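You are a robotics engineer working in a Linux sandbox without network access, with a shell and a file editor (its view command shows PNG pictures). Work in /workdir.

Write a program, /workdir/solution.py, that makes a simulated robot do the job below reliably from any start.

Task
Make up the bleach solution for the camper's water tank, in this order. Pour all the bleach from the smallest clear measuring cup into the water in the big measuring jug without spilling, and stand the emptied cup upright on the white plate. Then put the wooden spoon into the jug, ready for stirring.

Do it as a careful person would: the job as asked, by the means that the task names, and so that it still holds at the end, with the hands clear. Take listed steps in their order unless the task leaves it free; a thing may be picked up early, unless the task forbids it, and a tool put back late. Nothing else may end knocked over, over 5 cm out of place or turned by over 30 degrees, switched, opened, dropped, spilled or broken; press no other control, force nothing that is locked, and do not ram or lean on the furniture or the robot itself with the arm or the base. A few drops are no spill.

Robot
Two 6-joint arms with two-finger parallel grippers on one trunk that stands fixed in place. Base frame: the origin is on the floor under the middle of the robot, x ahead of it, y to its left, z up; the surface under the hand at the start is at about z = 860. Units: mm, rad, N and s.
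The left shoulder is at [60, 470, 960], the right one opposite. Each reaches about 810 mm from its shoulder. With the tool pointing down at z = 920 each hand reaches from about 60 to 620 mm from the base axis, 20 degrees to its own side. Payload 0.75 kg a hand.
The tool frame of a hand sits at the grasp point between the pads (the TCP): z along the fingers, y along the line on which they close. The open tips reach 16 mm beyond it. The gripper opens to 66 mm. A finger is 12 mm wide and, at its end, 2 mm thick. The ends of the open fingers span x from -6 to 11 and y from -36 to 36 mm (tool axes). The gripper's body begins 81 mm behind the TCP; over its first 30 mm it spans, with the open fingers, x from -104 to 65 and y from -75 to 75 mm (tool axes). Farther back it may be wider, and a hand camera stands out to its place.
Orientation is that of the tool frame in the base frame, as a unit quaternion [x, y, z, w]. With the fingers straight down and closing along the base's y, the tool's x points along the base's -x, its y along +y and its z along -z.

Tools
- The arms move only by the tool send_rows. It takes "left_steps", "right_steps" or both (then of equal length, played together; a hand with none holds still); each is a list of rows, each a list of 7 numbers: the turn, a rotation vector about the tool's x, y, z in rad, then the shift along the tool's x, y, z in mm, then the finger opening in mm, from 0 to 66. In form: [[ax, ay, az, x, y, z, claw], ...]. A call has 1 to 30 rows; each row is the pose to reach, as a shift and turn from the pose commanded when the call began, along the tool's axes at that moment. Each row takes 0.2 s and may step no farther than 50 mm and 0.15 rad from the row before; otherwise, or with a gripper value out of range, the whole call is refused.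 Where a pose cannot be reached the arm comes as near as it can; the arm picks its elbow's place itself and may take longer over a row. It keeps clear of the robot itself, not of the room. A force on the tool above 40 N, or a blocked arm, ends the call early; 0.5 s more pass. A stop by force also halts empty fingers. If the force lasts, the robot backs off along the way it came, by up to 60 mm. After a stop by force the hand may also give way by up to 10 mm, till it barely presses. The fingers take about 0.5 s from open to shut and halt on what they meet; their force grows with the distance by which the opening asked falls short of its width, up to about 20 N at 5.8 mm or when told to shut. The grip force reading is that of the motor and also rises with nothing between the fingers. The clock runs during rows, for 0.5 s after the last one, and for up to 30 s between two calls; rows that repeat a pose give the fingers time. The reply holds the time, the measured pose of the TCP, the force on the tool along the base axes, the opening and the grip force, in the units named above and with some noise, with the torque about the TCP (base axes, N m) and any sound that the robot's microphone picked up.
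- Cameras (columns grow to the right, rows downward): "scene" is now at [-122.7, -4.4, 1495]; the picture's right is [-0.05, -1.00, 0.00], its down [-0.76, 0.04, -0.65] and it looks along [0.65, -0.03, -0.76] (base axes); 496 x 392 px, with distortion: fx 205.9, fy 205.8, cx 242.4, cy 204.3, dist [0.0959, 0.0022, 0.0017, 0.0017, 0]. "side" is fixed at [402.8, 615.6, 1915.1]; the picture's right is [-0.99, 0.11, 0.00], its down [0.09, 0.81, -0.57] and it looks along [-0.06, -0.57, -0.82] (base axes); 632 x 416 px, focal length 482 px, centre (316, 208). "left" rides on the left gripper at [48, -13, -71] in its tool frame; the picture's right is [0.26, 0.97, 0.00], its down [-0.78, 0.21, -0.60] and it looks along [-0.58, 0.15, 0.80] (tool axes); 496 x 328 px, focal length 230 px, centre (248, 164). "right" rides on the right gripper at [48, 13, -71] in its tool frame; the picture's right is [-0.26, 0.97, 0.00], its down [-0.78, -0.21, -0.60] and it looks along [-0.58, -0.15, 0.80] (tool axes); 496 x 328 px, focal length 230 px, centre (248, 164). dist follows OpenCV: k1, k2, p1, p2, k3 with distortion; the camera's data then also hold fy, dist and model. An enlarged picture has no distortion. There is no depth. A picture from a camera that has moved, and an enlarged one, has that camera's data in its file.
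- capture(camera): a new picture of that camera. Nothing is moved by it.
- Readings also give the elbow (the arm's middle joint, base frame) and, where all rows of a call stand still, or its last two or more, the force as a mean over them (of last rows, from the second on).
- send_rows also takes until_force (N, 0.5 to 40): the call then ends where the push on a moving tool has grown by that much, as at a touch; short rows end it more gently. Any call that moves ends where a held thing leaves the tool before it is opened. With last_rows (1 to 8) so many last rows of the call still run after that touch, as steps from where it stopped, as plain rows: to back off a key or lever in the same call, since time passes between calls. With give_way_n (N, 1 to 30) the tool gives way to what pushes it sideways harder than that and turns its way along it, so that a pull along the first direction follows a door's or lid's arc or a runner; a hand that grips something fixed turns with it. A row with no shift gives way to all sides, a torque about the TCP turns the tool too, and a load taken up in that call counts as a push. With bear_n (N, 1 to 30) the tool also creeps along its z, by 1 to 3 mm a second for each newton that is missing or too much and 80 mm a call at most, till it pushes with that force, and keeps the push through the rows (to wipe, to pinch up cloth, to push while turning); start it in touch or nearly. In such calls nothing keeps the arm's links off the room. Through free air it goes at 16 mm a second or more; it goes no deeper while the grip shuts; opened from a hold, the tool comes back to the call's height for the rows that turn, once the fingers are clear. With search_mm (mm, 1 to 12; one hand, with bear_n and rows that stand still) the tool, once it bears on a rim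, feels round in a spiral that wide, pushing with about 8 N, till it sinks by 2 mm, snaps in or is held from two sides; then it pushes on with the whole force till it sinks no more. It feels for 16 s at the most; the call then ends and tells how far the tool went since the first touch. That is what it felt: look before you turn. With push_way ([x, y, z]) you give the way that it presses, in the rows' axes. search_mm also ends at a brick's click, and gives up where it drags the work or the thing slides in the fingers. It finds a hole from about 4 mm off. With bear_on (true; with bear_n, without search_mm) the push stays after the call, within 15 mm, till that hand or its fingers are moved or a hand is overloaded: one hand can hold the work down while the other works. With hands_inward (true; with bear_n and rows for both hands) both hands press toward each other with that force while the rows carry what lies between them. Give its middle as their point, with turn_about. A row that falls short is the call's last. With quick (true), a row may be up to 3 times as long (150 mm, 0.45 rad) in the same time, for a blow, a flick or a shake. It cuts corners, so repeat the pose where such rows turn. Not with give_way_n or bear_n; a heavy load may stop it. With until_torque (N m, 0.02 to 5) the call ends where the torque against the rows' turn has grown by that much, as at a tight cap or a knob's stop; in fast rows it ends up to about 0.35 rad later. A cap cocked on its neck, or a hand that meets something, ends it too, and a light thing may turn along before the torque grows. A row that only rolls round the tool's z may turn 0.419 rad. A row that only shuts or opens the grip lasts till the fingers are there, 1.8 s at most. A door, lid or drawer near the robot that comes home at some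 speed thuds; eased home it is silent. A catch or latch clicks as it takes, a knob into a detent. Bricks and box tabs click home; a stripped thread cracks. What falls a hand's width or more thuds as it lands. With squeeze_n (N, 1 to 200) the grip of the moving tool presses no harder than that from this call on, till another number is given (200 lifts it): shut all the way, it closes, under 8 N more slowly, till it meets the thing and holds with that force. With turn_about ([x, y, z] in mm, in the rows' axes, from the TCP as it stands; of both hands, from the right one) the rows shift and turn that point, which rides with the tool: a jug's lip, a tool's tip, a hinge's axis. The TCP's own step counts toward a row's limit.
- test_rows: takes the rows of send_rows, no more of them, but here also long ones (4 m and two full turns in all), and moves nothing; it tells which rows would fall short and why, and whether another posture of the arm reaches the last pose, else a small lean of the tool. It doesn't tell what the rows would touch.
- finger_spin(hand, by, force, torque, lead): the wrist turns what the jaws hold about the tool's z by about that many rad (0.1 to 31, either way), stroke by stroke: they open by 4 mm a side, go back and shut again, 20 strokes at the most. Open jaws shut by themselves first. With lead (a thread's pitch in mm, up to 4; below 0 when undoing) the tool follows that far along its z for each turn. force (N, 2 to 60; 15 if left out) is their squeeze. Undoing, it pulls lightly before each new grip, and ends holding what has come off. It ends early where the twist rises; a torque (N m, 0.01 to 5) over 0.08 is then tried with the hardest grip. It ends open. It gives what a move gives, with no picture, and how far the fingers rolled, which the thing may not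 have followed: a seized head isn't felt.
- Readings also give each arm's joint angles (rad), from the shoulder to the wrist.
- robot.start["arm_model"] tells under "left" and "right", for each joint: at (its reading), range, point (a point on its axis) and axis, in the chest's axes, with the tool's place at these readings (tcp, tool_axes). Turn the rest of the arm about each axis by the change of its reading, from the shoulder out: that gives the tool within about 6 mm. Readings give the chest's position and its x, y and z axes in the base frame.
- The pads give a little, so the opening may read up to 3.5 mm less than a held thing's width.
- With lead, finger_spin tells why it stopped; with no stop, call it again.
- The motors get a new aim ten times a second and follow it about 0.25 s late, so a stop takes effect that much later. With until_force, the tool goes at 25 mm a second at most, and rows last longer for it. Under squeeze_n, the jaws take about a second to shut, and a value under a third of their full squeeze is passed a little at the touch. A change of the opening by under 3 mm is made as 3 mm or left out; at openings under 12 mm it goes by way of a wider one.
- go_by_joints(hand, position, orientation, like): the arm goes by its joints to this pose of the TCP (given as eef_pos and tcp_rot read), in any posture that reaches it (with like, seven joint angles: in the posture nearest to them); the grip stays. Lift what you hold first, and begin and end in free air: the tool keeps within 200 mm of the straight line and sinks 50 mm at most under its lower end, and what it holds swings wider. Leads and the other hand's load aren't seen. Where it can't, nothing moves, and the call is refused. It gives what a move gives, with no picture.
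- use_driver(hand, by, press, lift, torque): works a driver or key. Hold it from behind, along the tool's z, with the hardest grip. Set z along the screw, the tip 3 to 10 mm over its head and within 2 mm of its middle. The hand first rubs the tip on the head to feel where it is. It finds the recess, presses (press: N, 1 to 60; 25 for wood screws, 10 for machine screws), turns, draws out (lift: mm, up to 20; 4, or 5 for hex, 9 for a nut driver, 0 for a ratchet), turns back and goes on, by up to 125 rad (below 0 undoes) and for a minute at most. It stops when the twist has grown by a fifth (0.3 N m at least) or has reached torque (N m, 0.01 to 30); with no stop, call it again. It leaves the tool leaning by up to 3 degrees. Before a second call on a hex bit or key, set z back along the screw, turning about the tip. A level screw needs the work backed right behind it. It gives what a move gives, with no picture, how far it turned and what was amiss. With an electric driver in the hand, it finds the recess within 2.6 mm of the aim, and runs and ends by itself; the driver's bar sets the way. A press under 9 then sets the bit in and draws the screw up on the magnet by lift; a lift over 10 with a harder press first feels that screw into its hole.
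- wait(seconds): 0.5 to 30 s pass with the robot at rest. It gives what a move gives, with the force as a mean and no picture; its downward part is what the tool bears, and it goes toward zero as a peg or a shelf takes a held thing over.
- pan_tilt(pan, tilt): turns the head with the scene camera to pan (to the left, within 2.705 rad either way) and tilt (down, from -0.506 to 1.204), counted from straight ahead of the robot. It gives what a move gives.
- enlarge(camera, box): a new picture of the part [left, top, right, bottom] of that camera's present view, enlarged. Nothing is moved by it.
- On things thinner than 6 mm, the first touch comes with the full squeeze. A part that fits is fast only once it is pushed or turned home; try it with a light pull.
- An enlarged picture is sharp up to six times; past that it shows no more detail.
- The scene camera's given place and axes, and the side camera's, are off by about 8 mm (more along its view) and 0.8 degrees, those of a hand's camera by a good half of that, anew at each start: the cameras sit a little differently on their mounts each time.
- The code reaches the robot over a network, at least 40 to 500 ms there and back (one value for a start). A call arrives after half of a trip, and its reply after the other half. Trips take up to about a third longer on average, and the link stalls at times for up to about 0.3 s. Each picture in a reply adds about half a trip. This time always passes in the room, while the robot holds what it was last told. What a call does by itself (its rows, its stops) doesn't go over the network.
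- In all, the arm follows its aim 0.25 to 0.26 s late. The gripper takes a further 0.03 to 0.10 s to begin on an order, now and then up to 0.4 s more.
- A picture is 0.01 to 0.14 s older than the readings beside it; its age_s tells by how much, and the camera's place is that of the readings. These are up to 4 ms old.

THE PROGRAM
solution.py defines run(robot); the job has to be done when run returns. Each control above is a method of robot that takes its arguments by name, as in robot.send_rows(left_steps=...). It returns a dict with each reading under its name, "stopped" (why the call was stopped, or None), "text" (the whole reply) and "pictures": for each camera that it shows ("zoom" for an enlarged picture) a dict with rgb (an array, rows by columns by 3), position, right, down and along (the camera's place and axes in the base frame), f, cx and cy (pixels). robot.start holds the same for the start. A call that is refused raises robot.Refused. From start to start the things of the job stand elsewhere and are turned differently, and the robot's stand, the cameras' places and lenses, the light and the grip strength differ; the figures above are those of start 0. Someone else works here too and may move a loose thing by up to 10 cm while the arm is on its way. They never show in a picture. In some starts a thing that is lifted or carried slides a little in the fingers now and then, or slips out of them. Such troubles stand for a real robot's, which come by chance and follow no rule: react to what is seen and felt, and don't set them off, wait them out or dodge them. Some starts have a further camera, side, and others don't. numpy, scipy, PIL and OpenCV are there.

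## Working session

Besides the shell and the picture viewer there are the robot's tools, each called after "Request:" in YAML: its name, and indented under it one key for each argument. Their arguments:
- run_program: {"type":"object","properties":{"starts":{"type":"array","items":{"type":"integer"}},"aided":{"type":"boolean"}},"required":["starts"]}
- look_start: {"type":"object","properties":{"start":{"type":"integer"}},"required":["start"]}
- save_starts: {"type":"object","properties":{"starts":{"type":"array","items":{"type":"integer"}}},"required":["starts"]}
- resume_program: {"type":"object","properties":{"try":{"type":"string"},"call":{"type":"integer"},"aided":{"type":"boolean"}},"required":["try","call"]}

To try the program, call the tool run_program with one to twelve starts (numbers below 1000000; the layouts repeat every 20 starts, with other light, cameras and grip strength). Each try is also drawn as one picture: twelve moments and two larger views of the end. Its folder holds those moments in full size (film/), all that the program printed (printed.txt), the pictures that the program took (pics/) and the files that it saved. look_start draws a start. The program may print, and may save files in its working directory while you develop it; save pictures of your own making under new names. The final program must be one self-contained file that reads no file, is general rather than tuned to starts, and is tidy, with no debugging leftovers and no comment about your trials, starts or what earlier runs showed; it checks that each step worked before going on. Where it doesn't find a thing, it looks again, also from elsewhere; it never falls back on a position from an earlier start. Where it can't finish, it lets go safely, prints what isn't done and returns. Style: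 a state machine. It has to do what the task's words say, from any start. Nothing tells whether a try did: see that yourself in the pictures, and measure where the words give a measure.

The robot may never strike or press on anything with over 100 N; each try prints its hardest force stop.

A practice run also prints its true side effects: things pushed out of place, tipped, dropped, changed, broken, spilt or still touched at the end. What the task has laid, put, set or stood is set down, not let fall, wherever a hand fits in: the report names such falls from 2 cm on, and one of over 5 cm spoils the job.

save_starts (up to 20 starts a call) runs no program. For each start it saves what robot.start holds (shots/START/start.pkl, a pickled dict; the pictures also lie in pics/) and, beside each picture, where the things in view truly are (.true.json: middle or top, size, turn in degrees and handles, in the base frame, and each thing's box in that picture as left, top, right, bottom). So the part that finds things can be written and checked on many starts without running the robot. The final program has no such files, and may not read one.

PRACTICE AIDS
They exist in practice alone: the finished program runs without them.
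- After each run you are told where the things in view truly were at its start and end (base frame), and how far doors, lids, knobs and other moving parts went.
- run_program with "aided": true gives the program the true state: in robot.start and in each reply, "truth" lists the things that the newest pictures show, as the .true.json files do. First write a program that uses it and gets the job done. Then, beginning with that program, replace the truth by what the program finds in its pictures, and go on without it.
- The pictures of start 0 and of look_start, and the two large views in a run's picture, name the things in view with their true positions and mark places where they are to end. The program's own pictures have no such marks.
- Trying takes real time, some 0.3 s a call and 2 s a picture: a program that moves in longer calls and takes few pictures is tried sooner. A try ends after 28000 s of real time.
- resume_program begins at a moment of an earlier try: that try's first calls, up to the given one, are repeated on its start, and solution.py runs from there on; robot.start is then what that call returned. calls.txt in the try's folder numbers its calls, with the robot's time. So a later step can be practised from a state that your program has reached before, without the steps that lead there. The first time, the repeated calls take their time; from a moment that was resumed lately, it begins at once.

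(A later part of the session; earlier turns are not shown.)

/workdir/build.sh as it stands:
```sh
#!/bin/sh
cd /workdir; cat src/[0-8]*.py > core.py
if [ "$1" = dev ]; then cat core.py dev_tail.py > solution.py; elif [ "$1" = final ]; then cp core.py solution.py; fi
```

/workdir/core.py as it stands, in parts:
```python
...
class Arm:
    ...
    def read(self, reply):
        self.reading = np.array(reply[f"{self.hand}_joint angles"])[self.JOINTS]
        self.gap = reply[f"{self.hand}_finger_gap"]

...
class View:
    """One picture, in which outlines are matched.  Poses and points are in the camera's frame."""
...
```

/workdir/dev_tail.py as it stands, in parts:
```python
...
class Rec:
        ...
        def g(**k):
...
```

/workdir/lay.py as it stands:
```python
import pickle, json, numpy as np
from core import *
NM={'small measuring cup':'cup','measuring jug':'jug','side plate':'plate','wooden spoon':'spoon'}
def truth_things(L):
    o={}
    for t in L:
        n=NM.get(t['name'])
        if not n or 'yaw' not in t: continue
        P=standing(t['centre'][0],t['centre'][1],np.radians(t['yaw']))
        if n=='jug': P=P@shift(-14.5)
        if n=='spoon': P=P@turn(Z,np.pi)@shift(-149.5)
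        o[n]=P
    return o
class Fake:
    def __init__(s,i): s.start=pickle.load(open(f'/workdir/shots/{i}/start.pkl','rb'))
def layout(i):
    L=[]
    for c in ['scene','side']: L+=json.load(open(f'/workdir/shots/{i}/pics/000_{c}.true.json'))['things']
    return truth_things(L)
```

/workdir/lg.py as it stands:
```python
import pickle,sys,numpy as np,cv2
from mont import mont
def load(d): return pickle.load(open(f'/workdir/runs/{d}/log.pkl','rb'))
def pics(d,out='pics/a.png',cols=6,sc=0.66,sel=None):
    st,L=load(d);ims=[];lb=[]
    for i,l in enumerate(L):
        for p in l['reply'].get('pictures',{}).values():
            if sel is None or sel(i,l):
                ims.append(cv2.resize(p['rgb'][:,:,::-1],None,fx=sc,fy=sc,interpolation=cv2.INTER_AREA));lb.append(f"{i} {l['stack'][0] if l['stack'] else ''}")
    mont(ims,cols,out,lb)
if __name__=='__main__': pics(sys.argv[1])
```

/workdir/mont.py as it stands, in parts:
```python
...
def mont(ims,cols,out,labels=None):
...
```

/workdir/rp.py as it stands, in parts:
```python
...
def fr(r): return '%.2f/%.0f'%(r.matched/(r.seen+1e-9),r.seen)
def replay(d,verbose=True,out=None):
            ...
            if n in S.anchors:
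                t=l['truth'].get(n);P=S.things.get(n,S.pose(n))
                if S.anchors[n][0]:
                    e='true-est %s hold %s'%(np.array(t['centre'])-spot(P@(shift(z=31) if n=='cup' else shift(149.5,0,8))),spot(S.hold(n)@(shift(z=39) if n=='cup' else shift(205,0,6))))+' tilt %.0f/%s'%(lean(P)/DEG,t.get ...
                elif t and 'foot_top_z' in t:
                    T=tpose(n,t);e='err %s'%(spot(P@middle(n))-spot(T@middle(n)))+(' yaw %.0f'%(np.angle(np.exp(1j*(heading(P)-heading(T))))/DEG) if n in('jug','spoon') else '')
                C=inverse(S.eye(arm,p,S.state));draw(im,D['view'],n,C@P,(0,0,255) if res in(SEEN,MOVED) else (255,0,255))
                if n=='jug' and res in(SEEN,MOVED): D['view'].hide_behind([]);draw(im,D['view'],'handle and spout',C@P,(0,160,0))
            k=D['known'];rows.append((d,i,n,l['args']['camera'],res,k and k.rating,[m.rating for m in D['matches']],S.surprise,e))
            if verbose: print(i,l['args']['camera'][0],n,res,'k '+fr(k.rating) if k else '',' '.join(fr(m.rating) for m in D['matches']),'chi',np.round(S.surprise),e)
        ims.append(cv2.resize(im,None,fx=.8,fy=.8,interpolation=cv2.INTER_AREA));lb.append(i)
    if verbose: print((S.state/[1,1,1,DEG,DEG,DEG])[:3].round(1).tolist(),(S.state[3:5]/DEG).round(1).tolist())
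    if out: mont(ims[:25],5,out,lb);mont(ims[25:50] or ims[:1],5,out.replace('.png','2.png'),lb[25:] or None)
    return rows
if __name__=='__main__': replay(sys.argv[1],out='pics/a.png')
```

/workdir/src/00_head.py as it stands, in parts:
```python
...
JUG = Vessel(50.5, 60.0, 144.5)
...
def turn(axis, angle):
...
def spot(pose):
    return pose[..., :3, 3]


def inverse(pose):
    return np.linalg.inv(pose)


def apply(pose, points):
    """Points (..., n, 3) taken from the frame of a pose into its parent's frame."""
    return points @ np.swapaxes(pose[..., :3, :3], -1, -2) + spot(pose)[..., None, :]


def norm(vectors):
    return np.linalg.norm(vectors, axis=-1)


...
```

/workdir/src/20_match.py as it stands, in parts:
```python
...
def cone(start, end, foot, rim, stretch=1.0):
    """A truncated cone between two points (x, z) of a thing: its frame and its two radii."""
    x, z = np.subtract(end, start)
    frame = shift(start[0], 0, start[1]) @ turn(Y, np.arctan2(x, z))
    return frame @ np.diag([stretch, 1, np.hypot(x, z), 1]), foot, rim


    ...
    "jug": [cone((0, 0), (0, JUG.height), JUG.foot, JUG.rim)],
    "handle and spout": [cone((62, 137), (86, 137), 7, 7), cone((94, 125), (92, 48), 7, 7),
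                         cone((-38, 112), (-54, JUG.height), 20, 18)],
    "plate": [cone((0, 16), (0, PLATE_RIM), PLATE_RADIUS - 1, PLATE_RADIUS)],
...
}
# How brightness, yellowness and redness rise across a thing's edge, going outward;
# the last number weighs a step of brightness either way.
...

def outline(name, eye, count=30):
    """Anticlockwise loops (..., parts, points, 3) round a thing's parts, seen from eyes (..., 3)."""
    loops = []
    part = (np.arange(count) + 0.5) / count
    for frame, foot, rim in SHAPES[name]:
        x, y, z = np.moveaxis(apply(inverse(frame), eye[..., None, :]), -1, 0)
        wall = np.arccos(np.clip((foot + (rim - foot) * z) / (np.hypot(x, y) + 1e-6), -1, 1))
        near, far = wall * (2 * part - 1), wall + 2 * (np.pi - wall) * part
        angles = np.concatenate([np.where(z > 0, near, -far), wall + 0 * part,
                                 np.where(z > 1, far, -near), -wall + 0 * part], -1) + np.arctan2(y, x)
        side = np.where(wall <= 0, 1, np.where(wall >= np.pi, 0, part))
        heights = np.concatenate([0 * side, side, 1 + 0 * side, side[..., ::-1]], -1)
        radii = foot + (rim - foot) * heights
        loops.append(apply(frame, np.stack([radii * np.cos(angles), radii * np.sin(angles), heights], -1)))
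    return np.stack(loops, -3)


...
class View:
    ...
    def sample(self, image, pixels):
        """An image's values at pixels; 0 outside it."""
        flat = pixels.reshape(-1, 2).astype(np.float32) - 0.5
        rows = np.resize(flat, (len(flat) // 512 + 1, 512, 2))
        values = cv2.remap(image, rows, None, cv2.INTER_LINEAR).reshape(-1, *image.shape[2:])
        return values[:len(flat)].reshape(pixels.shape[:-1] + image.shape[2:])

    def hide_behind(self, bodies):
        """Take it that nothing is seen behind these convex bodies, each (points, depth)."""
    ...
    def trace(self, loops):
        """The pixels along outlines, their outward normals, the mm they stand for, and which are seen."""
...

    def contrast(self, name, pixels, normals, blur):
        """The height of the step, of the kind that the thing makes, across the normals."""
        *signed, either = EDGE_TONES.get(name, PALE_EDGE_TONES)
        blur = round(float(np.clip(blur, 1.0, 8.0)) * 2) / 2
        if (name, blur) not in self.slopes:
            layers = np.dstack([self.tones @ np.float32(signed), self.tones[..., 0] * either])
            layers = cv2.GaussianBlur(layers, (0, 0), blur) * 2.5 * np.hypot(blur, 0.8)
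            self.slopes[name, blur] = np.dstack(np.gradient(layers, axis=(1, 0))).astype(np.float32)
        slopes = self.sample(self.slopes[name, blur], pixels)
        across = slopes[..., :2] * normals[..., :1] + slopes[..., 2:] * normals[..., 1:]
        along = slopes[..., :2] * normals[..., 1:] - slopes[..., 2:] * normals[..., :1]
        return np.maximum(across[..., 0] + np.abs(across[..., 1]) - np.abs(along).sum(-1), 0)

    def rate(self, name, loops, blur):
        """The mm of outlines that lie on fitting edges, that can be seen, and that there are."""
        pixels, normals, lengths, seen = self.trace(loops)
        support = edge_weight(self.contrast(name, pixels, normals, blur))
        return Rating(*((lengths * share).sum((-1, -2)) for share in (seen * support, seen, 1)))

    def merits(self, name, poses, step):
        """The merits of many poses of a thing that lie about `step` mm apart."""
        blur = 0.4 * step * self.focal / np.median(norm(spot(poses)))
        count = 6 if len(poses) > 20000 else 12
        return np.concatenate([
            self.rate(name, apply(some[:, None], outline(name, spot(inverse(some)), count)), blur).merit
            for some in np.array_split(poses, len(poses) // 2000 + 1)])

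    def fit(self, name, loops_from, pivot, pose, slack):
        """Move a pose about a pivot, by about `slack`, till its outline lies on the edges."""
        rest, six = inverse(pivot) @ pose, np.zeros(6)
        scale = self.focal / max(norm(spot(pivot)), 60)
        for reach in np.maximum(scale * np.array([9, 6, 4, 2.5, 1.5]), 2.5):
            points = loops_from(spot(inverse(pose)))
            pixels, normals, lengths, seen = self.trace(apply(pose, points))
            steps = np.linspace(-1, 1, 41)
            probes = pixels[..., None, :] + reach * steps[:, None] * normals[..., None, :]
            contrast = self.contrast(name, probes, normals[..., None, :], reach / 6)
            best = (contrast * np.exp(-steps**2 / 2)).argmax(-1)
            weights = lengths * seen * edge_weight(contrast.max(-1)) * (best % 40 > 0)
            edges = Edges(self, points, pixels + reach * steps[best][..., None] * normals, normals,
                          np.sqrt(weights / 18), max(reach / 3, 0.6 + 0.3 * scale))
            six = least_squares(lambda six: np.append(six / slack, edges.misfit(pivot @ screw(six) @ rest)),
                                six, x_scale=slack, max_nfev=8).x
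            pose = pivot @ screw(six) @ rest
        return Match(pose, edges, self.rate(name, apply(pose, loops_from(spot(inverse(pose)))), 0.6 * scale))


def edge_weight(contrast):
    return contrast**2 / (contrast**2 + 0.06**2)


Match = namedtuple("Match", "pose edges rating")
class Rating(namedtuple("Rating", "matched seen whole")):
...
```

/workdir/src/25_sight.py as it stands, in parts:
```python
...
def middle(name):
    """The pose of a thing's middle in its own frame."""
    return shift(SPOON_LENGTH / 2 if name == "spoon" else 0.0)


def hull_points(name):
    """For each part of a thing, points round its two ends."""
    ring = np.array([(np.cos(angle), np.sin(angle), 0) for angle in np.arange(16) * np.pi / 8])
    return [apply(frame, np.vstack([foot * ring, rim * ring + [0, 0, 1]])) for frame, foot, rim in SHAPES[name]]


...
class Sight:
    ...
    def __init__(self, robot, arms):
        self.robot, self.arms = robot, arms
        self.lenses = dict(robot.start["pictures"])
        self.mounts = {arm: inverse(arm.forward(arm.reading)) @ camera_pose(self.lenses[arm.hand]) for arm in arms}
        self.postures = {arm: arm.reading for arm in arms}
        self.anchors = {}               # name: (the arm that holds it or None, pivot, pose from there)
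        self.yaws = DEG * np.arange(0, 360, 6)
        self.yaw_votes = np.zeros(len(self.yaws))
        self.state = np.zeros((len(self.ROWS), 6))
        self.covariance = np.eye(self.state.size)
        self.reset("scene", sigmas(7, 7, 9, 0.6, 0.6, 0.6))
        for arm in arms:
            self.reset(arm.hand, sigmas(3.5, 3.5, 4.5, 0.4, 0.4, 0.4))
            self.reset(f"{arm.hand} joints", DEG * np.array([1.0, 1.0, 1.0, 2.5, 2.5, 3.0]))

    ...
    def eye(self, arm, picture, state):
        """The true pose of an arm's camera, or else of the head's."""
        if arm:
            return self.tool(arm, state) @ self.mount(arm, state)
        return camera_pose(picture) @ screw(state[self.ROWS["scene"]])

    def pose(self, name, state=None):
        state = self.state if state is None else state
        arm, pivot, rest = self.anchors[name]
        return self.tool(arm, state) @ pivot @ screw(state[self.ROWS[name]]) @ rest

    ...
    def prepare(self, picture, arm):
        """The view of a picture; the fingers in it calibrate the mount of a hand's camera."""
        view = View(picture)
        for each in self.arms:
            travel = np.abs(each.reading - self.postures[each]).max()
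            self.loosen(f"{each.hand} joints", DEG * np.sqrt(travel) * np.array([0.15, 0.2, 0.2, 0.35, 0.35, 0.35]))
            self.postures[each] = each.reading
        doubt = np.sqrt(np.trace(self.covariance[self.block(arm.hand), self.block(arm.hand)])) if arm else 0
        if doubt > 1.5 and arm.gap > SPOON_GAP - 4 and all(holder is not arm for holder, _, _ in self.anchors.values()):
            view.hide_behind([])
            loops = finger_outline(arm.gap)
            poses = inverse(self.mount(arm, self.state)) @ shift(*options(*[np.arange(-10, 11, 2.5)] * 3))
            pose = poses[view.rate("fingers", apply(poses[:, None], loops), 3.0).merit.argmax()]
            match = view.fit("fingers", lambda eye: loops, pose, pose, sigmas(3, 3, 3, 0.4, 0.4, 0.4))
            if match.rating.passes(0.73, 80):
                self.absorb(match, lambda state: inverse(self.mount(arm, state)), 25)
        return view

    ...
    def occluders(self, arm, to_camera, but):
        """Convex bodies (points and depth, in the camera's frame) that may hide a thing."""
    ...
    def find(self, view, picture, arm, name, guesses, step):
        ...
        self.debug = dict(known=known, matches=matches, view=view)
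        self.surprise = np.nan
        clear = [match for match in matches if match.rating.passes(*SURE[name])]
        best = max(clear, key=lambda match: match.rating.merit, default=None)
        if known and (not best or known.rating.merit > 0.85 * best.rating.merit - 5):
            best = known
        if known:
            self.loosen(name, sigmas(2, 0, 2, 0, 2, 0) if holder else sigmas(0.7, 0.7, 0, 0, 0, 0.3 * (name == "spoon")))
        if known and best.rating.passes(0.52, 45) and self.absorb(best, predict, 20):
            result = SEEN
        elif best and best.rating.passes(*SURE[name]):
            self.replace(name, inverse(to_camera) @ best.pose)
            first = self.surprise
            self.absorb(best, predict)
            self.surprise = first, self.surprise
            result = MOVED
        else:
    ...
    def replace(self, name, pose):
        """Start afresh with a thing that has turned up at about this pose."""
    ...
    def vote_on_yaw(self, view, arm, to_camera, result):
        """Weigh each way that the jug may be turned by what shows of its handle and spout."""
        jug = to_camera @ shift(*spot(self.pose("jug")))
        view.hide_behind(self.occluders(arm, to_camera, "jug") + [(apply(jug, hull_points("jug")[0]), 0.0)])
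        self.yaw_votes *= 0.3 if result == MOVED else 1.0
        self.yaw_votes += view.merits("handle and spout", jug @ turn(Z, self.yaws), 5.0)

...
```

View /workdir/pics/a.png

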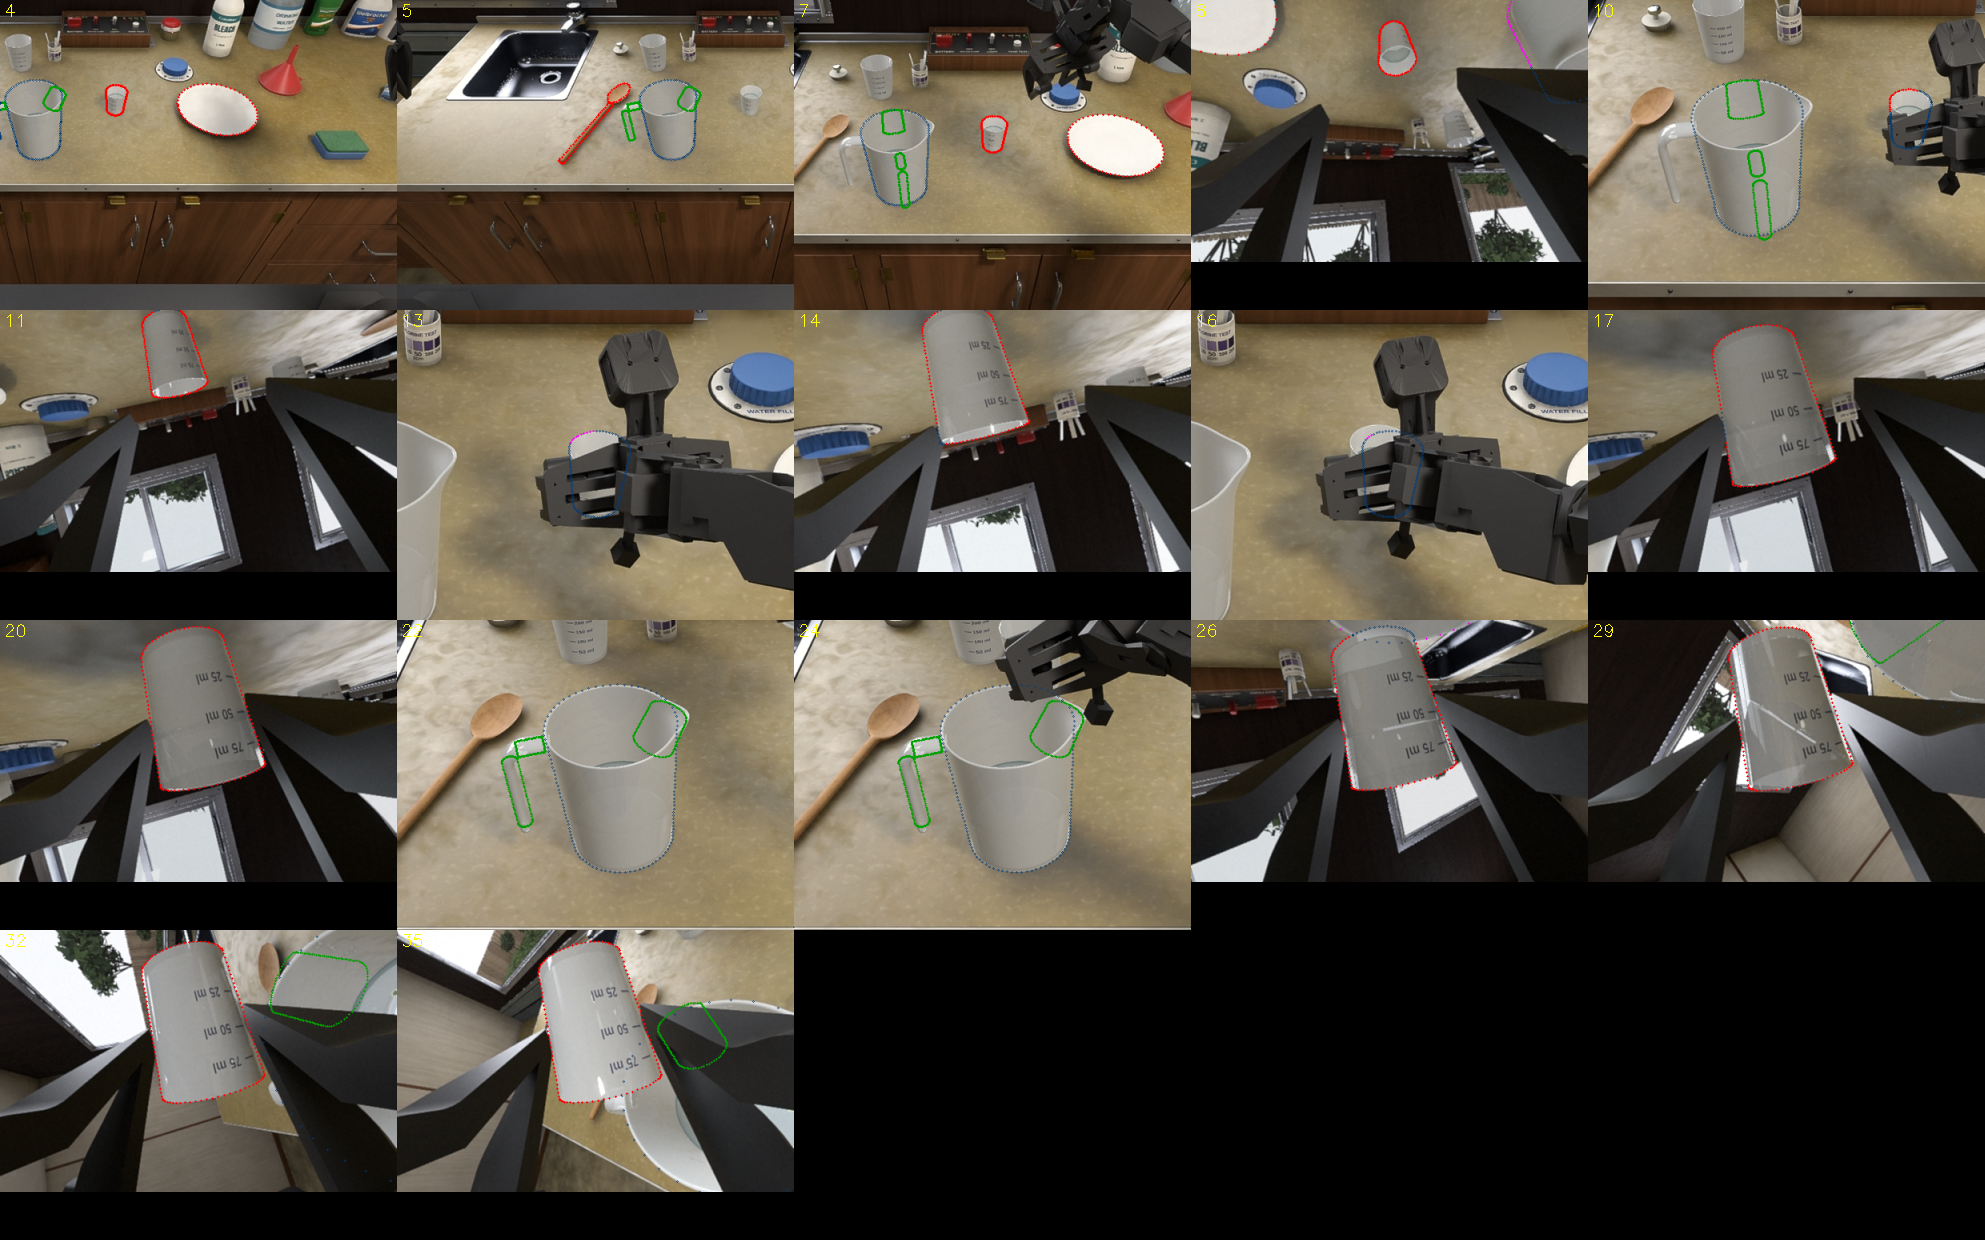

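```bash
cd /workdir && python3 - <<'E'
s=open('src/25_sight.py').read()
s=s.replace('''        self.yaw_votes += view.merits("handle and spout", jug @ turn(Z, self.yaws), 5.0)''','''        poses = jug @ turn(Z, self.yaws)
        loops = apply(poses[:, None], outline("handle and spout", spot(inverse(poses))))
        rating = view.rate("handle and spout", loops, 1.8 * view.focal / norm(spot(jug)))
        self.yaw_votes += rating.matched - 0.18 * rating.seen''')
s=s.replace("np.arange(0, 360, 6)\n        self.yaw_votes","np.arange(0, 360, 4)\n        self.yaw_votes")
open('src/25_sight.py','w').write(s)
s=open('src/20_match.py').read()
s=s.replace("cone((94, 125), (92, 48), 7, 7)","cone((94, 127), (93, 44), 7, 7)").replace("cone((-38, 112), (-54, JUG.height), 20, 18)","cone((-40, 112), (-57, JUG.height), 16, 15)")
open('src/20_match.py','w').write(s)
E
./build.sh; cat > st.py <<'E'
from rp import *
from multiprocessing import Pool
cv2.setNumThreads(1)
def f(d): return replay(d,False)
if __name__=='__main__':
    R=Pool(2).map(f,sys.argv[1:]);pickle.dump(R,open('rows.pkl','wb'))
E
export OMP_NUM_THREADS=1 OPENBLAS_NUM_THREADS=1; time python3 st.py 004_start0 004_start1 005_start{2,3,4,5,6,7,8,9}
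cat > st2.py <<'E'
from rp import *
R=pickle.load(open('rows.pkl','rb'))
for rows in R:
    print(rows[0][0],'yaw',' '.join(r[-1].split('yaw')[1].strip() for r in rows if r[2]=='jug' and r[3]=='scene' and 'yaw' in r[-1]))
    for d,i,n,c,res,k,ms,chi,e in rows:
        if (res=='missing') or (res=='moved' and k) or (res=='seen' and chi>11): print('   ',i,c[0],n,res,k and fr(k),' '.join(map(fr,ms[:2])),np.round(chi),e)
E
python3 st2.py
```

```text
004_start0 yaw 5 5 5 5 5 5 5 5 5
    26 r cup seen 0.82/203 0.82/203 0.59/197 11.0 true-est [-5.  3.  0.] hold [-5.  0. -2.] tilt 3/1
    35 r cup seen 0.89/211 0.89/211 0.88/211 11.0 true-est [-6.  6.  2.] hold [-6.  0. -2.] tilt 112/114
    64 s spoon moved 0.06/616 0.68/669 0.65/668 [1995.    1.] err [ 3. -7. -0.] yaw 1
004_start1 yaw 147 175 -161 -161 155 155 -161 -161 -161
    28 r jug seen 0.64/129 0.62/136 0.65/149 14.0 err [ 5.  6. -0.] yaw 163
    52 s cup missing 0.46/229 0.46/229 0.63/21 nan err [4. 1. 0.]
    55 s cup missing 0.51/229 0.51/229 nan err [4. 2. 0.]
    56 r cup missing 0.42/211 0.51/221 nan err [4. 2. 0.]
    66 s spoon moved 0.00/671 0.70/652 0.69/646 [2558.    0.] err [-2.  3. -0.] yaw 1
005_start2 yaw 4 4 4 4 4 4 4
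    17 r cup moved 0.78/195 0.78/195 0.84/32 [79.  1.] err [ 4. -1. -0.]
005_start3 yaw -6 -6 -6 -6 -6 -6 -6 -6 -6
005_start4 yaw 6 6 6 6 6 2
    17 r cup moved 0.56/163 0.88/197 0.35/19 [135.   0.] err [ 3. -0. -0.]
005_start5 yaw -5 -5 -5 -5 -5 -5 -6 -6 -6 -6
    58 r cup missing 0.47/212 0.20/18 nan err [ 9. -7. -0.]
005_start6 yaw 2 2 2 2 -2 -2 -2 -2 -2
    8 r jug missing 0.47/348 0.40/366 0.28/71 nan err [-5. -4.  0.] yaw 2
    50 s cup missing 0.50/133 0.45/82 0.49/135 nan err [-5. -6.  0.]
    54 r cup missing 0.50/211 0.57/219 0.13/24 nan err [-2. -6. -0.]
005_start7 yaw 2 2 2 2 2 2 2 2 2
    17 r cup missing 0.41/189 0.65/200 0.46/78 nan err [ -6. -10.  -0.]
    56 s cup missing 0.49/222 0.49/222 0.22/219 nan err [ 5. -4. -0.]
    64 s spoon moved 0.00/214 0.92/129 0.92/129 [1861.   -0.] err [-0.  2.  0.] yaw 0
005_start8 yaw -1 -1 -1 -1 -1 -1 -1 -1 -1
    11 r jug seen 0.85/109 0.90/104 0.88/99 19.0 err [-1. -7. -0.] yaw -1
    14 r cup missing 0.50/213 0.94/30 0.50/213 nan err [-5. -9.  1.]
    17 r cup missing 0.43/186 0.41/120 0.44/123 nan err [-6. -9.  1.]
    20 r cup missing 0.50/207 0.64/210 0.62/154 nan true-est [6. 9. 0.] hold [ -0.  -0. -12.] tilt 0/0
    26 r cup missing 0.44/207 0.60/209 0.53/156 nan true-est [13. -0. -2.] hold [ -0.  -0. -12.] tilt 2/2
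    32 r cup missing 0.63/209 0.63/209 0.51/165 24.0 true-est [11.  2. -0.] hold [  5.   0. -11.] tilt 92/94
    35 r cup moved 0.77/210 0.63/156 0.48/179 [35.  1.] true-est [ 6. -3.  1.] hold [ 4. -1. -5.] tilt 113/115
    53 s cup missing 0.46/229 0.46/229 nan err [-6. -7. -0.]
005_start9 yaw -20 -20 -20 0 0 0 0 0 0
    17 r cup missing 0.48/180 0.32/151 0.29/52 nan err [ 10. -13.  -0.]
    20 r cup missing 0.48/209 0.61/161 0.51/207 nan true-est [-3. 10.  0.] hold [-1. -0. -7.] tilt 5/1
    26 r cup missing 0.44/210 0.61/206 0.57/161 nan true-est [0. 8. 1.] hold [-1. -0. -7.] tilt 6/2
    54 r cup missing 0.45/212 0.53/220 0.11/36 nan err [ 6. -4. -0.]
    65 l spoon moved 0.01/331 0.68/319 0.68/320 [1773.    1.] err [ 4. -2. -0.] yaw 0
    75 s spoon moved 0.33/502 0.74/515 0.73/517 [533.   2.] err [-0. -3.  5.] yaw 0
real	1m20.827s
user	2m11.181s
sys	0m0.901s
```

```bash
cd /workdir && cat > pk.py <<'E'
# python3 pk.py run:idx ... -> raw pictures plus tone maps
from rp import *
ims=[];lb=[];cache={}
for a in sys.argv[1:]:
    d,i=a.split(':')
    if d not in cache: cache={d:load(d)}
    p=cache[d][1][int(i)]['reply']['pictures']['zoom'];v=View(p);t=cv2.GaussianBlur(v.tones,(0,0),1.2)
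    ims.append(p['rgb'][:,:,::-1].copy());lb.append(a)
    ims.append(np.clip(100+300*t[...,1],0,255).astype(np.uint8));lb.append('')
mont(ims,4,'pics/a.png',lb)
E
python3 pk.py 005_start8:14 005_start8:20 005_start9:17 005_start9:54 004_start1:7 004_start1:56 004_start1:52 005_start6:8
```

```text
(no output)
```

View /workdir/pics/a.png

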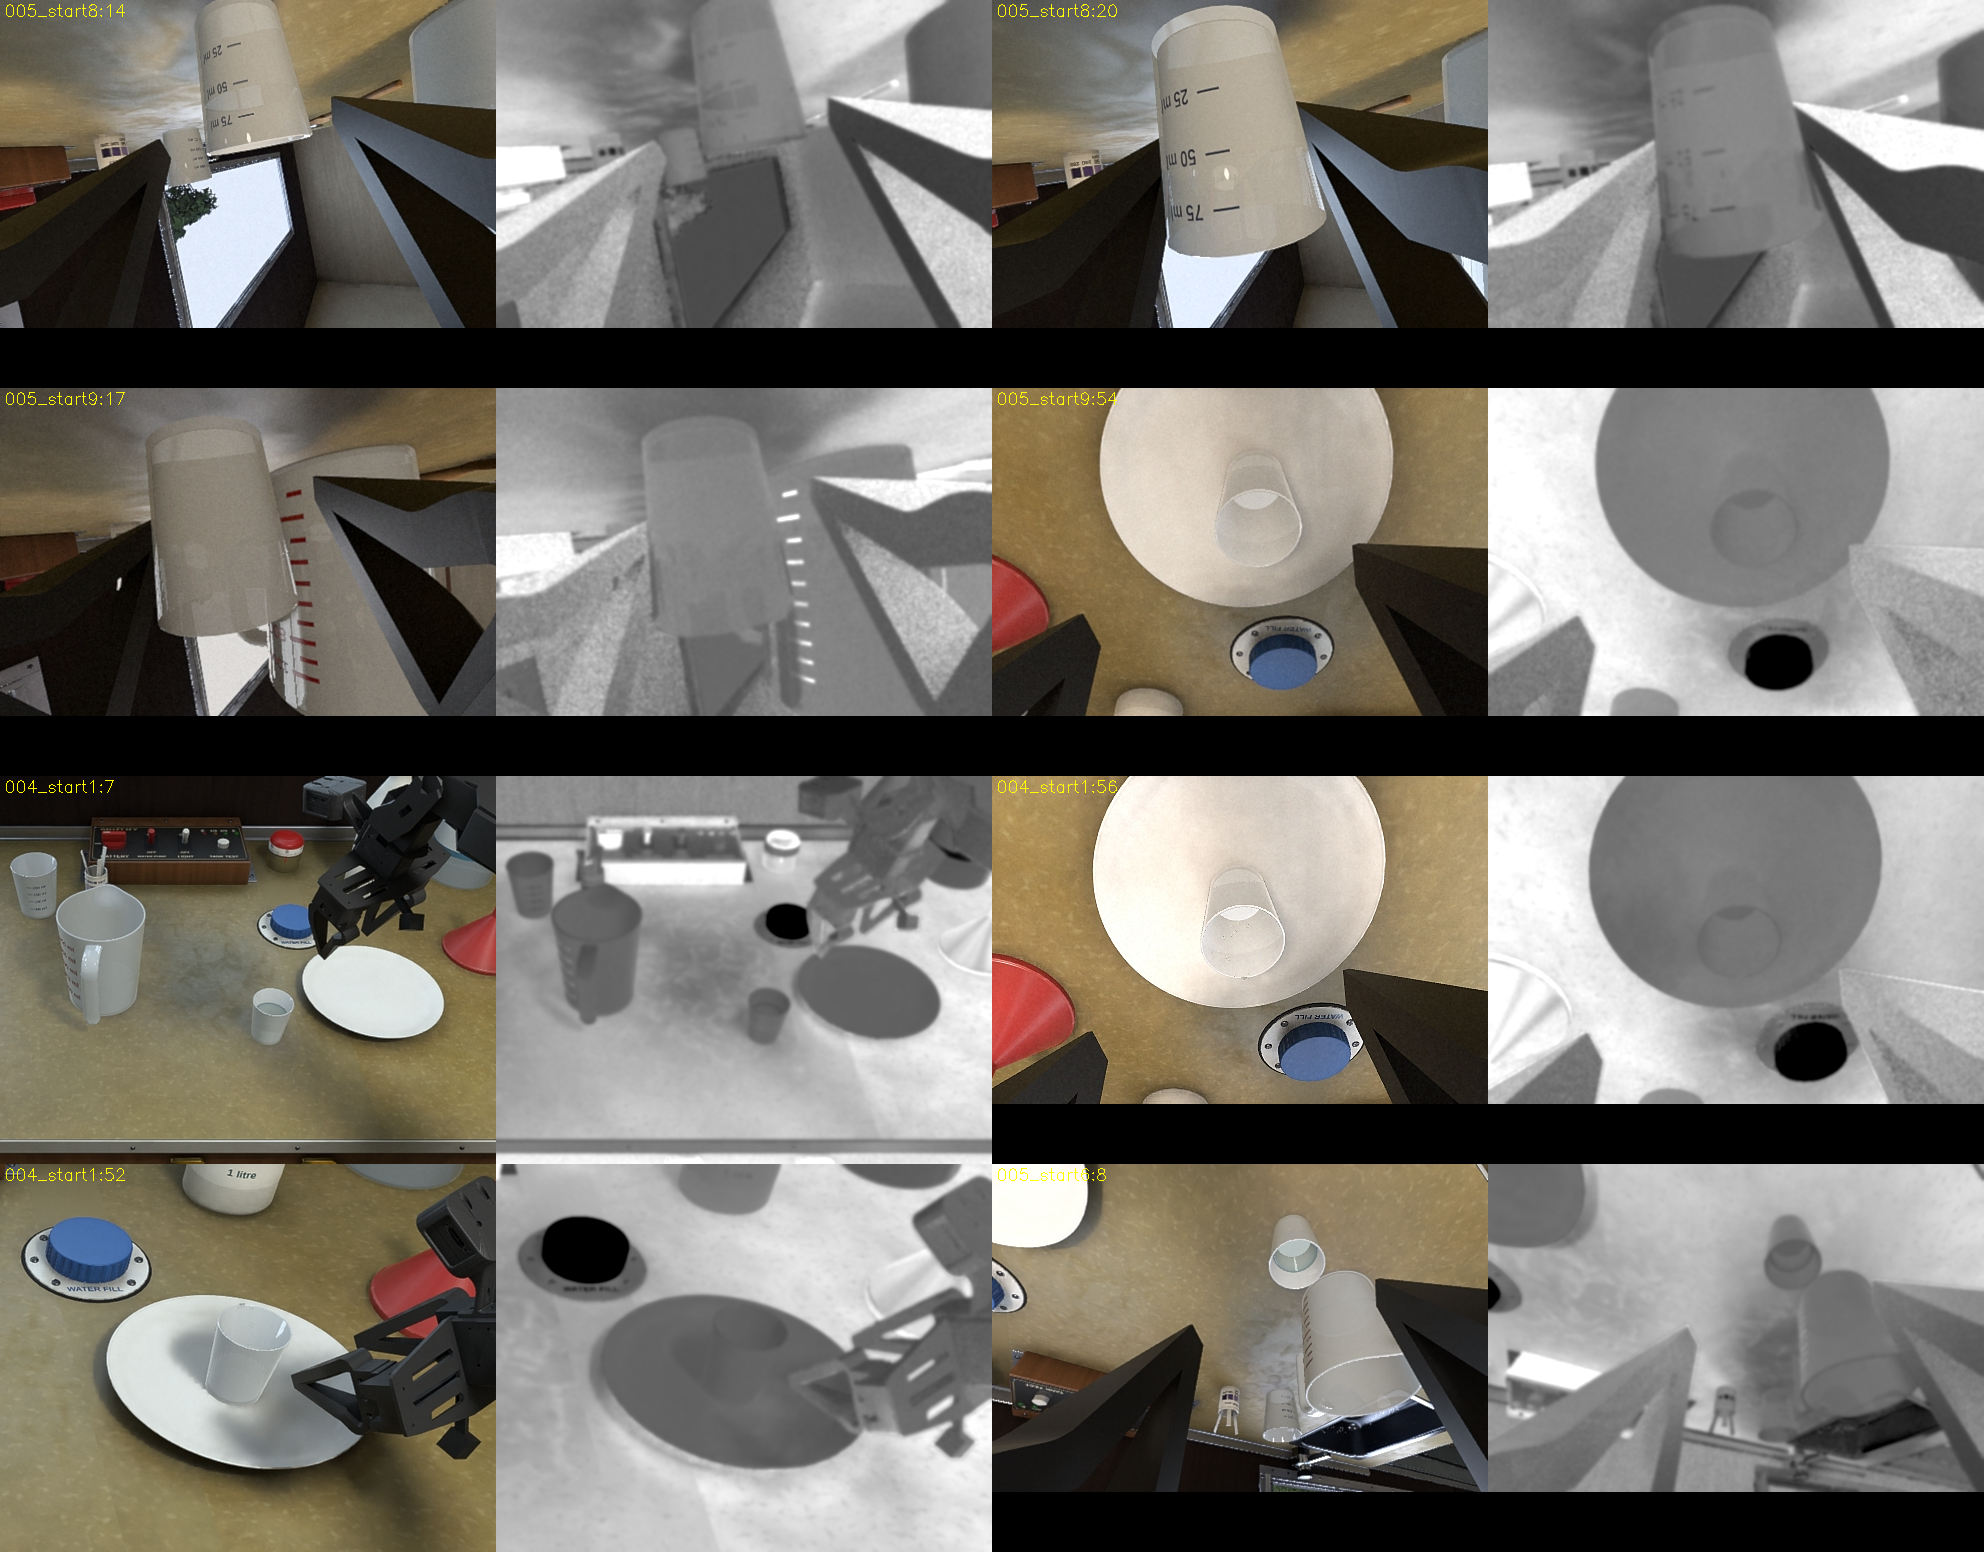

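```bash
cd /workdir && python3 - <<'E'
s=open('src/20_match.py').read()
a=s.index('# How brightness');b=s.index('def outline(')
s=s[:a]+'''# What marks a thing's edge: the weight of a step in brightness either way; the mix of
# brightness, yellowness and redness that tends to rise going outward; and how surely it does.
EDGE_CUES = {"fingers": (0.0, (1, 0, 0), 1.0), "spoon": (0.12, (0, 0, -1.5), 0.7)}
PALE_EDGE_CUE = (0.7, (0, 1.2, 0), 0.25)


'''+s[b:]
a=s.index('    def contrast(');b=s.index('    def merits(')
s=s[:a]+'''    def contrast(self, name, pixels, normals, blur):
        """How much an edge of the kind that the thing makes stands out from its surroundings."""
        brightness, tint, sure = EDGE_CUES.get(name, PALE_EDGE_CUE)
        blur = round(float(np.clip(blur, 1.0, 8.0)) * 2) / 2
        if (name, blur) not in self.slopes:
            layers = np.dstack([self.tones[..., 0] * brightness, self.tones @ np.float32(tint)])
            slopes = np.dstack(np.gradient(cv2.GaussianBlur(layers, (0, 0), blur), axis=(1, 0))) * 2.5 * blur
            busy = cv2.GaussianBlur(np.minimum(norm(slopes), CAP), (0, 0), 4 + 2 * blur)
            self.slopes[name, blur] = (slopes / (FLOOR + KK * busy)[..., None]).astype(np.float32)
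        slopes = self.sample(self.slopes[name, blur], pixels)
        across = slopes[..., :2] * normals[..., :1] + slopes[..., 2:] * normals[..., 1:]
        along = slopes[..., :2] * normals[..., 1:] - slopes[..., 2:] * normals[..., :1]
        return np.maximum((1 - sure) * norm(across) + sure * across[..., 1] - norm(along), 0)

    def rate(self, name, loops, blur, play=(0.0,)):
        """The mm of outlines that lie on fitting edges, that can be seen, and that there are."""
        pixels, normals, lengths, seen = self.trace(loops)
        support = edge_weight(np.max([self.contrast(name, pixels + off * normals, normals, blur) for off in play], 0))
        return Rating(*((lengths * share).sum((-1, -2)) for share in (seen * support, seen, 1)))

'''+s[b:]
s=s.replace("return Match(pose, edges, self.rate(name, apply(pose, loops_from(spot(inverse(pose)))), 0.6 * scale))",
"loops, play = apply(pose, loops_from(spot(inverse(pose)))), 0.4 + 0.4 * scale\n        return Match(pose, edges, self.rate(name, loops, 0.3 * scale, (-play, 0, play)))")
s=s.replace("contrast**2 / (contrast**2 + 0.06**2)","contrast**2 / (contrast**2 + 1)")
s=s.replace("def edge_weight","CAP, FLOOR, KK = 0.05, 0.008, 1.0\n\n\ndef edge_weight")
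s=s.replace("probes, normals[..., None, :], reach / 6)","probes, normals[..., None, :], reach / 8)")
open('src/20_match.py','w').write(s)
s=open('src/25_sight.py').read()
s=s.replace('''        view.hide_behind(self.occluders(arm, to_camera, "jug") + [(apply(jug, hull_points("jug")[0]), 0.0)])''','''        view.hide_behind(self.occluders(arm, to_camera, None))''')
s=s.replace('''loops, 1.8 * view.focal / norm(spot(jug)))''','''loops, 1.0, np.array([-1.5, 0, 1.5]) * view.focal / norm(spot(jug)))''')
s=s.replace("rating.matched - 0.18 * rating.seen","rating.matched - 0.3 * rating.seen")
open('src/25_sight.py','w').write(s)
E
./build.sh; export OMP_NUM_THREADS=1 OPENBLAS_NUM_THREADS=1; python3 st.py 004_start0 004_start1 005_start{2,3,4,5,6,7,8,9}; python3 st2.py
cat > st3.py <<'E'
from rp import *
import collections
R=pickle.load(open('rows.pkl','rb'));G=collections.defaultdict(list);Fa=collections.defaultdict(list)
for rows in R:
    for d,i,n,c,res,k,ms,chi,e in rows:
        held='hold' in e
        if res=='seen' and k.seen>100: G[n,c=='scene',held].append(max([k]+ms,key=lambda r:r.merit))
for k,v in sorted(G.items()):
    q=np.array([r.matched/r.seen for r in v]);print(k,len(v),np.round(np.percentile(q,[0,10,50,90])*100))
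E
python3 st3.py
```

```text
004_start0 yaw 5 5 5 5 5 5 5 5 5
    26 r cup seen 0.82/203 0.82/203 0.59/197 11.0 true-est [-5.  3.  0.] hold [-5.  0. -2.] tilt 3/1
    35 r cup seen 0.89/211 0.89/211 0.88/211 11.0 true-est [-6.  6.  2.] hold [-6.  0. -2.] tilt 112/114
    64 s spoon moved 0.06/616 0.68/669 0.65/668 [1995.    1.] err [ 3. -7. -0.] yaw 1
004_start1 yaw 147 175 -161 -161 155 155 -161 -161 -161
    28 r jug seen 0.64/129 0.62/136 0.65/149 14.0 err [ 5.  6. -0.] yaw 163
    52 s cup missing 0.46/229 0.46/229 0.63/21 nan err [4. 1. 0.]
    55 s cup missing 0.51/229 0.51/229 nan err [4. 2. 0.]
    56 r cup missing 0.42/211 0.51/221 nan err [4. 2. 0.]
    66 s spoon moved 0.00/671 0.70/652 0.69/646 [2558.    0.] err [-2.  3. -0.] yaw 1
005_start2 yaw 4 4 4 4 4 4 4
    17 r cup moved 0.78/195 0.78/195 0.84/32 [79.  1.] err [ 4. -1. -0.]
005_start3 yaw -6 -6 -6 -6 -6 -6 -6 -6 -6
005_start4 yaw 6 6 6 6 6 2
    17 r cup moved 0.56/163 0.88/197 0.35/19 [135.   0.] err [ 3. -0. -0.]
005_start5 yaw -5 -5 -5 -5 -5 -5 -6 -6 -6 -6
    58 r cup missing 0.47/212 0.20/18 nan err [ 9. -7. -0.]
005_start6 yaw 2 2 2 2 -2 -2 -2 -2 -2
    8 r jug missing 0.47/348 0.40/366 0.28/71 nan err [-5. -4.  0.] yaw 2
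    50 s cup missing 0.50/133 0.45/82 0.49/135 nan err [-5. -6.  0.]
    54 r cup missing 0.50/211 0.57/219 0.13/24 nan err [-2. -6. -0.]
005_start7 yaw 2 2 2 2 2 2 2 2 2
    17 r cup missing 0.41/189 0.65/200 0.46/78 nan err [ -6. -10.  -0.]
    56 s cup missing 0.49/222 0.49/222 0.22/219 nan err [ 5. -4. -0.]
    64 s spoon moved 0.00/214 0.92/129 0.92/129 [1861.   -0.] err [-0.  2.  0.] yaw 0
005_start8 yaw -1 -1 -1 -1 -1 -1 -1 -1 -1
    11 r jug seen 0.85/109 0.90/104 0.88/99 19.0 err [-1. -7. -0.] yaw -1
    14 r cup missing 0.50/213 0.94/30 0.50/213 nan err [-5. -9.  1.]
    17 r cup missing 0.43/186 0.41/120 0.44/123 nan err [-6. -9.  1.]
    20 r cup missing 0.50/207 0.64/210 0.62/154 nan true-est [6. 9. 0.] hold [ -0.  -0. -12.] tilt 0/0
    26 r cup missing 0.44/207 0.60/209 0.53/156 nan true-est [13. -0. -2.] hold [ -0.  -0. -12.] tilt 2/2
    32 r cup missing 0.63/209 0.63/209 0.51/165 24.0 true-est [11.  2. -0.] hold [  5.   0. -11.] tilt 92/94
    35 r cup moved 0.77/210 0.63/156 0.48/179 [35.  1.] true-est [ 6. -3.  1.] hold [ 4. -1. -5.] tilt 113/115
    53 s cup missing 0.46/229 0.46/229 nan err [-6. -7. -0.]
005_start9 yaw -20 -20 -20 0 0 0 0 0 0
    17 r cup missing 0.48/180 0.32/151 0.29/52 nan err [ 10. -13.  -0.]
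    20 r cup missing 0.48/209 0.61/161 0.51/207 nan true-est [-3. 10.  0.] hold [-1. -0. -7.] tilt 5/1
    26 r cup missing 0.44/210 0.61/206 0.57/161 nan true-est [0. 8. 1.] hold [-1. -0. -7.] tilt 6/2
    54 r cup missing 0.45/212 0.53/220 0.11/36 nan err [ 6. -4. -0.]
    65 l spoon moved 0.01/331 0.68/319 0.68/320 [1773.    1.] err [ 4. -2. -0.] yaw 0
    75 s spoon moved 0.33/502 0.74/515 0.73/517 [533.   2.] err [-0. -3.  5.] yaw 0
('cup', False, False) 48 [53. 60. 76. 95.]
('cup', False, True) 62 [63. 66. 75. 84.]
('cup', True, False) 39 [53. 56. 74. 96.]
('jug', False, False) 35 [55. 63. 78. 97.]
('jug', True, False) 76 [68. 72. 83. 91.]
('plate', False, False) 14 [96. 98. 98. 99.]
('plate', True, False) 44 [89. 97. 99. 99.]
('spoon', False, False) 46 [62. 69. 77. 86.]
('spoon', False, True) 20 [54. 59. 73. 81.]
('spoon', True, False) 42 [64. 66. 72. 79.]multiprocessing.pool.RemoteTraceback: 
"""
Traceback (most recent call last):
  File "/workdir/st.py", line 4, in f
    def f(d): return replay(d,False)
                     ~~~~~~^^^^^^^^^
  File "/workdir/rp.py", line 26, in replay
    if claw==0 and A[h].gap>5: S.take(n,A[h],inverse(A[h].tool)@S.pose(n))
                                                                ~~~~~~^^^
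  File "/workdir/core.py", line 593, in pose
    arm, pivot, rest = self.anchors[name]
                       ~~~~~~~~~~~~^^^^^^
KeyError: 'cup'
"""

The above exception was the direct cause of the following exception:

Traceback (most recent call last):
  File "/workdir/st.py", line 6, in <module>
    R=Pool(2).map(f,sys.argv[1:]);pickle.dump(R,open('rows.pkl','wb'))
KeyError: 'cup'
```

```bash
cd /workdir && sed -i 's/^SURE = .*/SURE = {"cup": (0.45, 90), "jug": (0.45, 180), "plate": (0.5, 180), "spoon": (0.45, 90)}/; s/passes(0.52, 45)/passes(0.35, 35)/; s/passes(0.73, 80)/passes(0.55, 60)/' src/25_sight.py && ./build.sh && python3 - <<'E'
s=open('rp.py').read()
s=s.replace("[m.rating for m in D['matches']],S.surprise,e))","[m.rating for m in D['matches']],S.surprise,e,[n in S.anchors and norm(spot(m.pose@middle(n))-spot(inverse(S.eye(arm,p,S.state))@S.pose(n)@middle(n))) for m in D['matches']]))")
open('rp.py','w').write(s)
s=open('st2.py').read().replace("chi,e in rows","chi,e,dist in rows").replace("r[-1]","r[8]")
open('st2.py','w').write(s)
open('st3.py','w').write('''from rp import *
import collections
R=pickle.load(open('rows.pkl','rb'));G=collections.defaultdict(list);Fa=collections.defaultdict(list)
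for rows in R:
    for d,i,n,c,res,k,ms,chi,e,dist in rows:
        key=n,c[0].replace('l','r'),'held' if 'hold' in e else ''
        good=[m for m,x in zip(ms,dist) if x<14]+([k] if res=='seen' else [])
        good=[g for g in good if g.seen>100]
        if res in('seen','moved') and good: G[key].append(max(good,key=lambda r:r.merit))
        Fa[key]+=[(round(m.matched/m.seen,2),int(m.seen),d[-1],i) for m,x in zip(ms,dist) if x>(60 if n=='spoon' else 30) and m.seen>(300 if n in('jug','plate') else 150)]
for k,v in sorted(G.items()):
    q=np.array([r.matched/r.seen for r in v]);print(k,len(v),np.round(np.percentile(q,[0,10,50,90])*100),[(float(a),*b) for a,*b in sorted(Fa[k])[::-1][:3]])
''')
E
export OMP_NUM_THREADS=1 OPENBLAS_NUM_THREADS=1; python3 st.py 004_start0 004_start1 005_start{2,3,4,5,6,7,8,9} 2>&1 | tail -3 && python3 st2.py && python3 st3.py
```

```text
004_start0 yaw 5 5 5 5 5 5 5 5 5
    53 s cup moved 0.53/234 0.72/234 [36.  1.] err [ 0. -1. -0.]
    64 s spoon moved 0.09/609 0.78/662 0.63/664 [2072.    0.] err [ 3. -5. -0.] yaw 0
    65 l spoon seen 0.77/311 0.76/311 0.14/115 11.0 err [-2. -1. -0.] yaw 1
004_start1 yaw -13 -13 -13 -13 -13 -13 -13 -13 -13
    56 r plate seen 0.98/468 0.98/468 11.0 err [ 4.  1. -0.]
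    66 s spoon moved 0.03/671 0.78/651 0.76/644 [2714.    0.] err [-4.  4.  0.] yaw 1
005_start2 yaw 4 4 4 4 4 4 4
    17 r cup moved 0.84/195 0.85/195 0.84/33 [79.  1.] err [ 4. -1. -0.]
005_start3 yaw -6 -6 -6 -6 -6 -6 -6 -6 -6
005_start4 yaw 6 6 6 6 6 6
    17 r cup moved 0.57/148 0.91/197 0.47/24 [136.   0.] err [ 3. -0. -0.]
005_start5 yaw -5 -5 -5 -5 -5 -5 -6 -6 -6 -6
005_start6 yaw -2 -2 -2 -2 -2 -2 -2 -2 -2
005_start7 yaw 6 6 6 6 6 6 6 2 6
    17 r cup moved 0.77/200 0.76/200 0.46/78 [98.  1.] err [ 5. -3. -0.]
    64 s spoon moved 0.01/209 0.96/128 0.96/129 [1893.   -0.] err [0. 2. 0.] yaw 0
005_start8 yaw -5 -5 -1 -1 -1 -1 -1 -1 -1
    53 s cup seen 0.54/229 0.54/229 19.0 err [ 1. -2. -0.]
005_start9 yaw 112 112 112 112 112 112 112 0 0
    16 s cup moved 0.97/112 0.97/112 0.98/7 [68. -0.] err [ 7. -6.  0.]
    65 l spoon moved 0.05/338 0.75/318 0.59/315 [1875.    1.] err [ 3. -2. -0.] yaw 0
    67 s spoon moved 0.45/158 0.90/145 0.68/128 [222.   8.] err [-0. -3.  3.] yaw 0
    68 l spoon moved 0.69/307 0.45/263 0.69/307 [21. 23.] err [ 0. -1.  3.] yaw 1
    75 s spoon moved 0.82/515 0.77/515 0.78/519 [452.   1.] err [-5.  1.  5.] yaw 1
('cup', 'r', '') 58 [55. 63. 81. 93.] [(0.64, 227, '9', 51), (0.64, 218, '6', 54), (0.57, 227, '0', 14)]
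('cup', 'r', 'held') 68 [66. 76. 83. 89.] []
('cup', 's', '') 56 [54. 65. 81. 95.] [(0.66, 160, '0', 4), (0.63, 228, '0', 4), (0.63, 224, '6', 4)]
('jug', 'r', '') 37 [48. 62. 79. 97.] [(0.54, 341, '2', 8), (0.48, 369, '1', 8), (0.46, 377, '6', 11)]
('jug', 's', '') 86 [70. 72. 83. 91.] [(0.53, 521, '0', 5), (0.53, 521, '0', 4), (0.52, 546, '3', 4)]
('plate', 'r', '') 14 [96. 97. 98. 99.] [(0.29, 345, '9', 54), (0.17, 313, '5', 58), (0.16, 339, '8', 54)]
('plate', 's', '') 54 [90. 98. 99. 99.] [(0.87, 545, '1', 58), (0.43, 597, '5', 4), (0.32, 399, '9', 42)]
('spoon', 'r', '') 48 [69. 75. 84. 92.] [(0.86, 266, '9', 59), (0.86, 180, '6', 62), (0.84, 278, '6', 59)]
('spoon', 'r', 'held') 21 [52. 60. 71. 85.] []
('spoon', 's', '') 57 [66. 75. 79. 85.] [(0.62, 603, '6', 5), (0.62, 530, '5', 5), (0.61, 696, '1', 5)]
```

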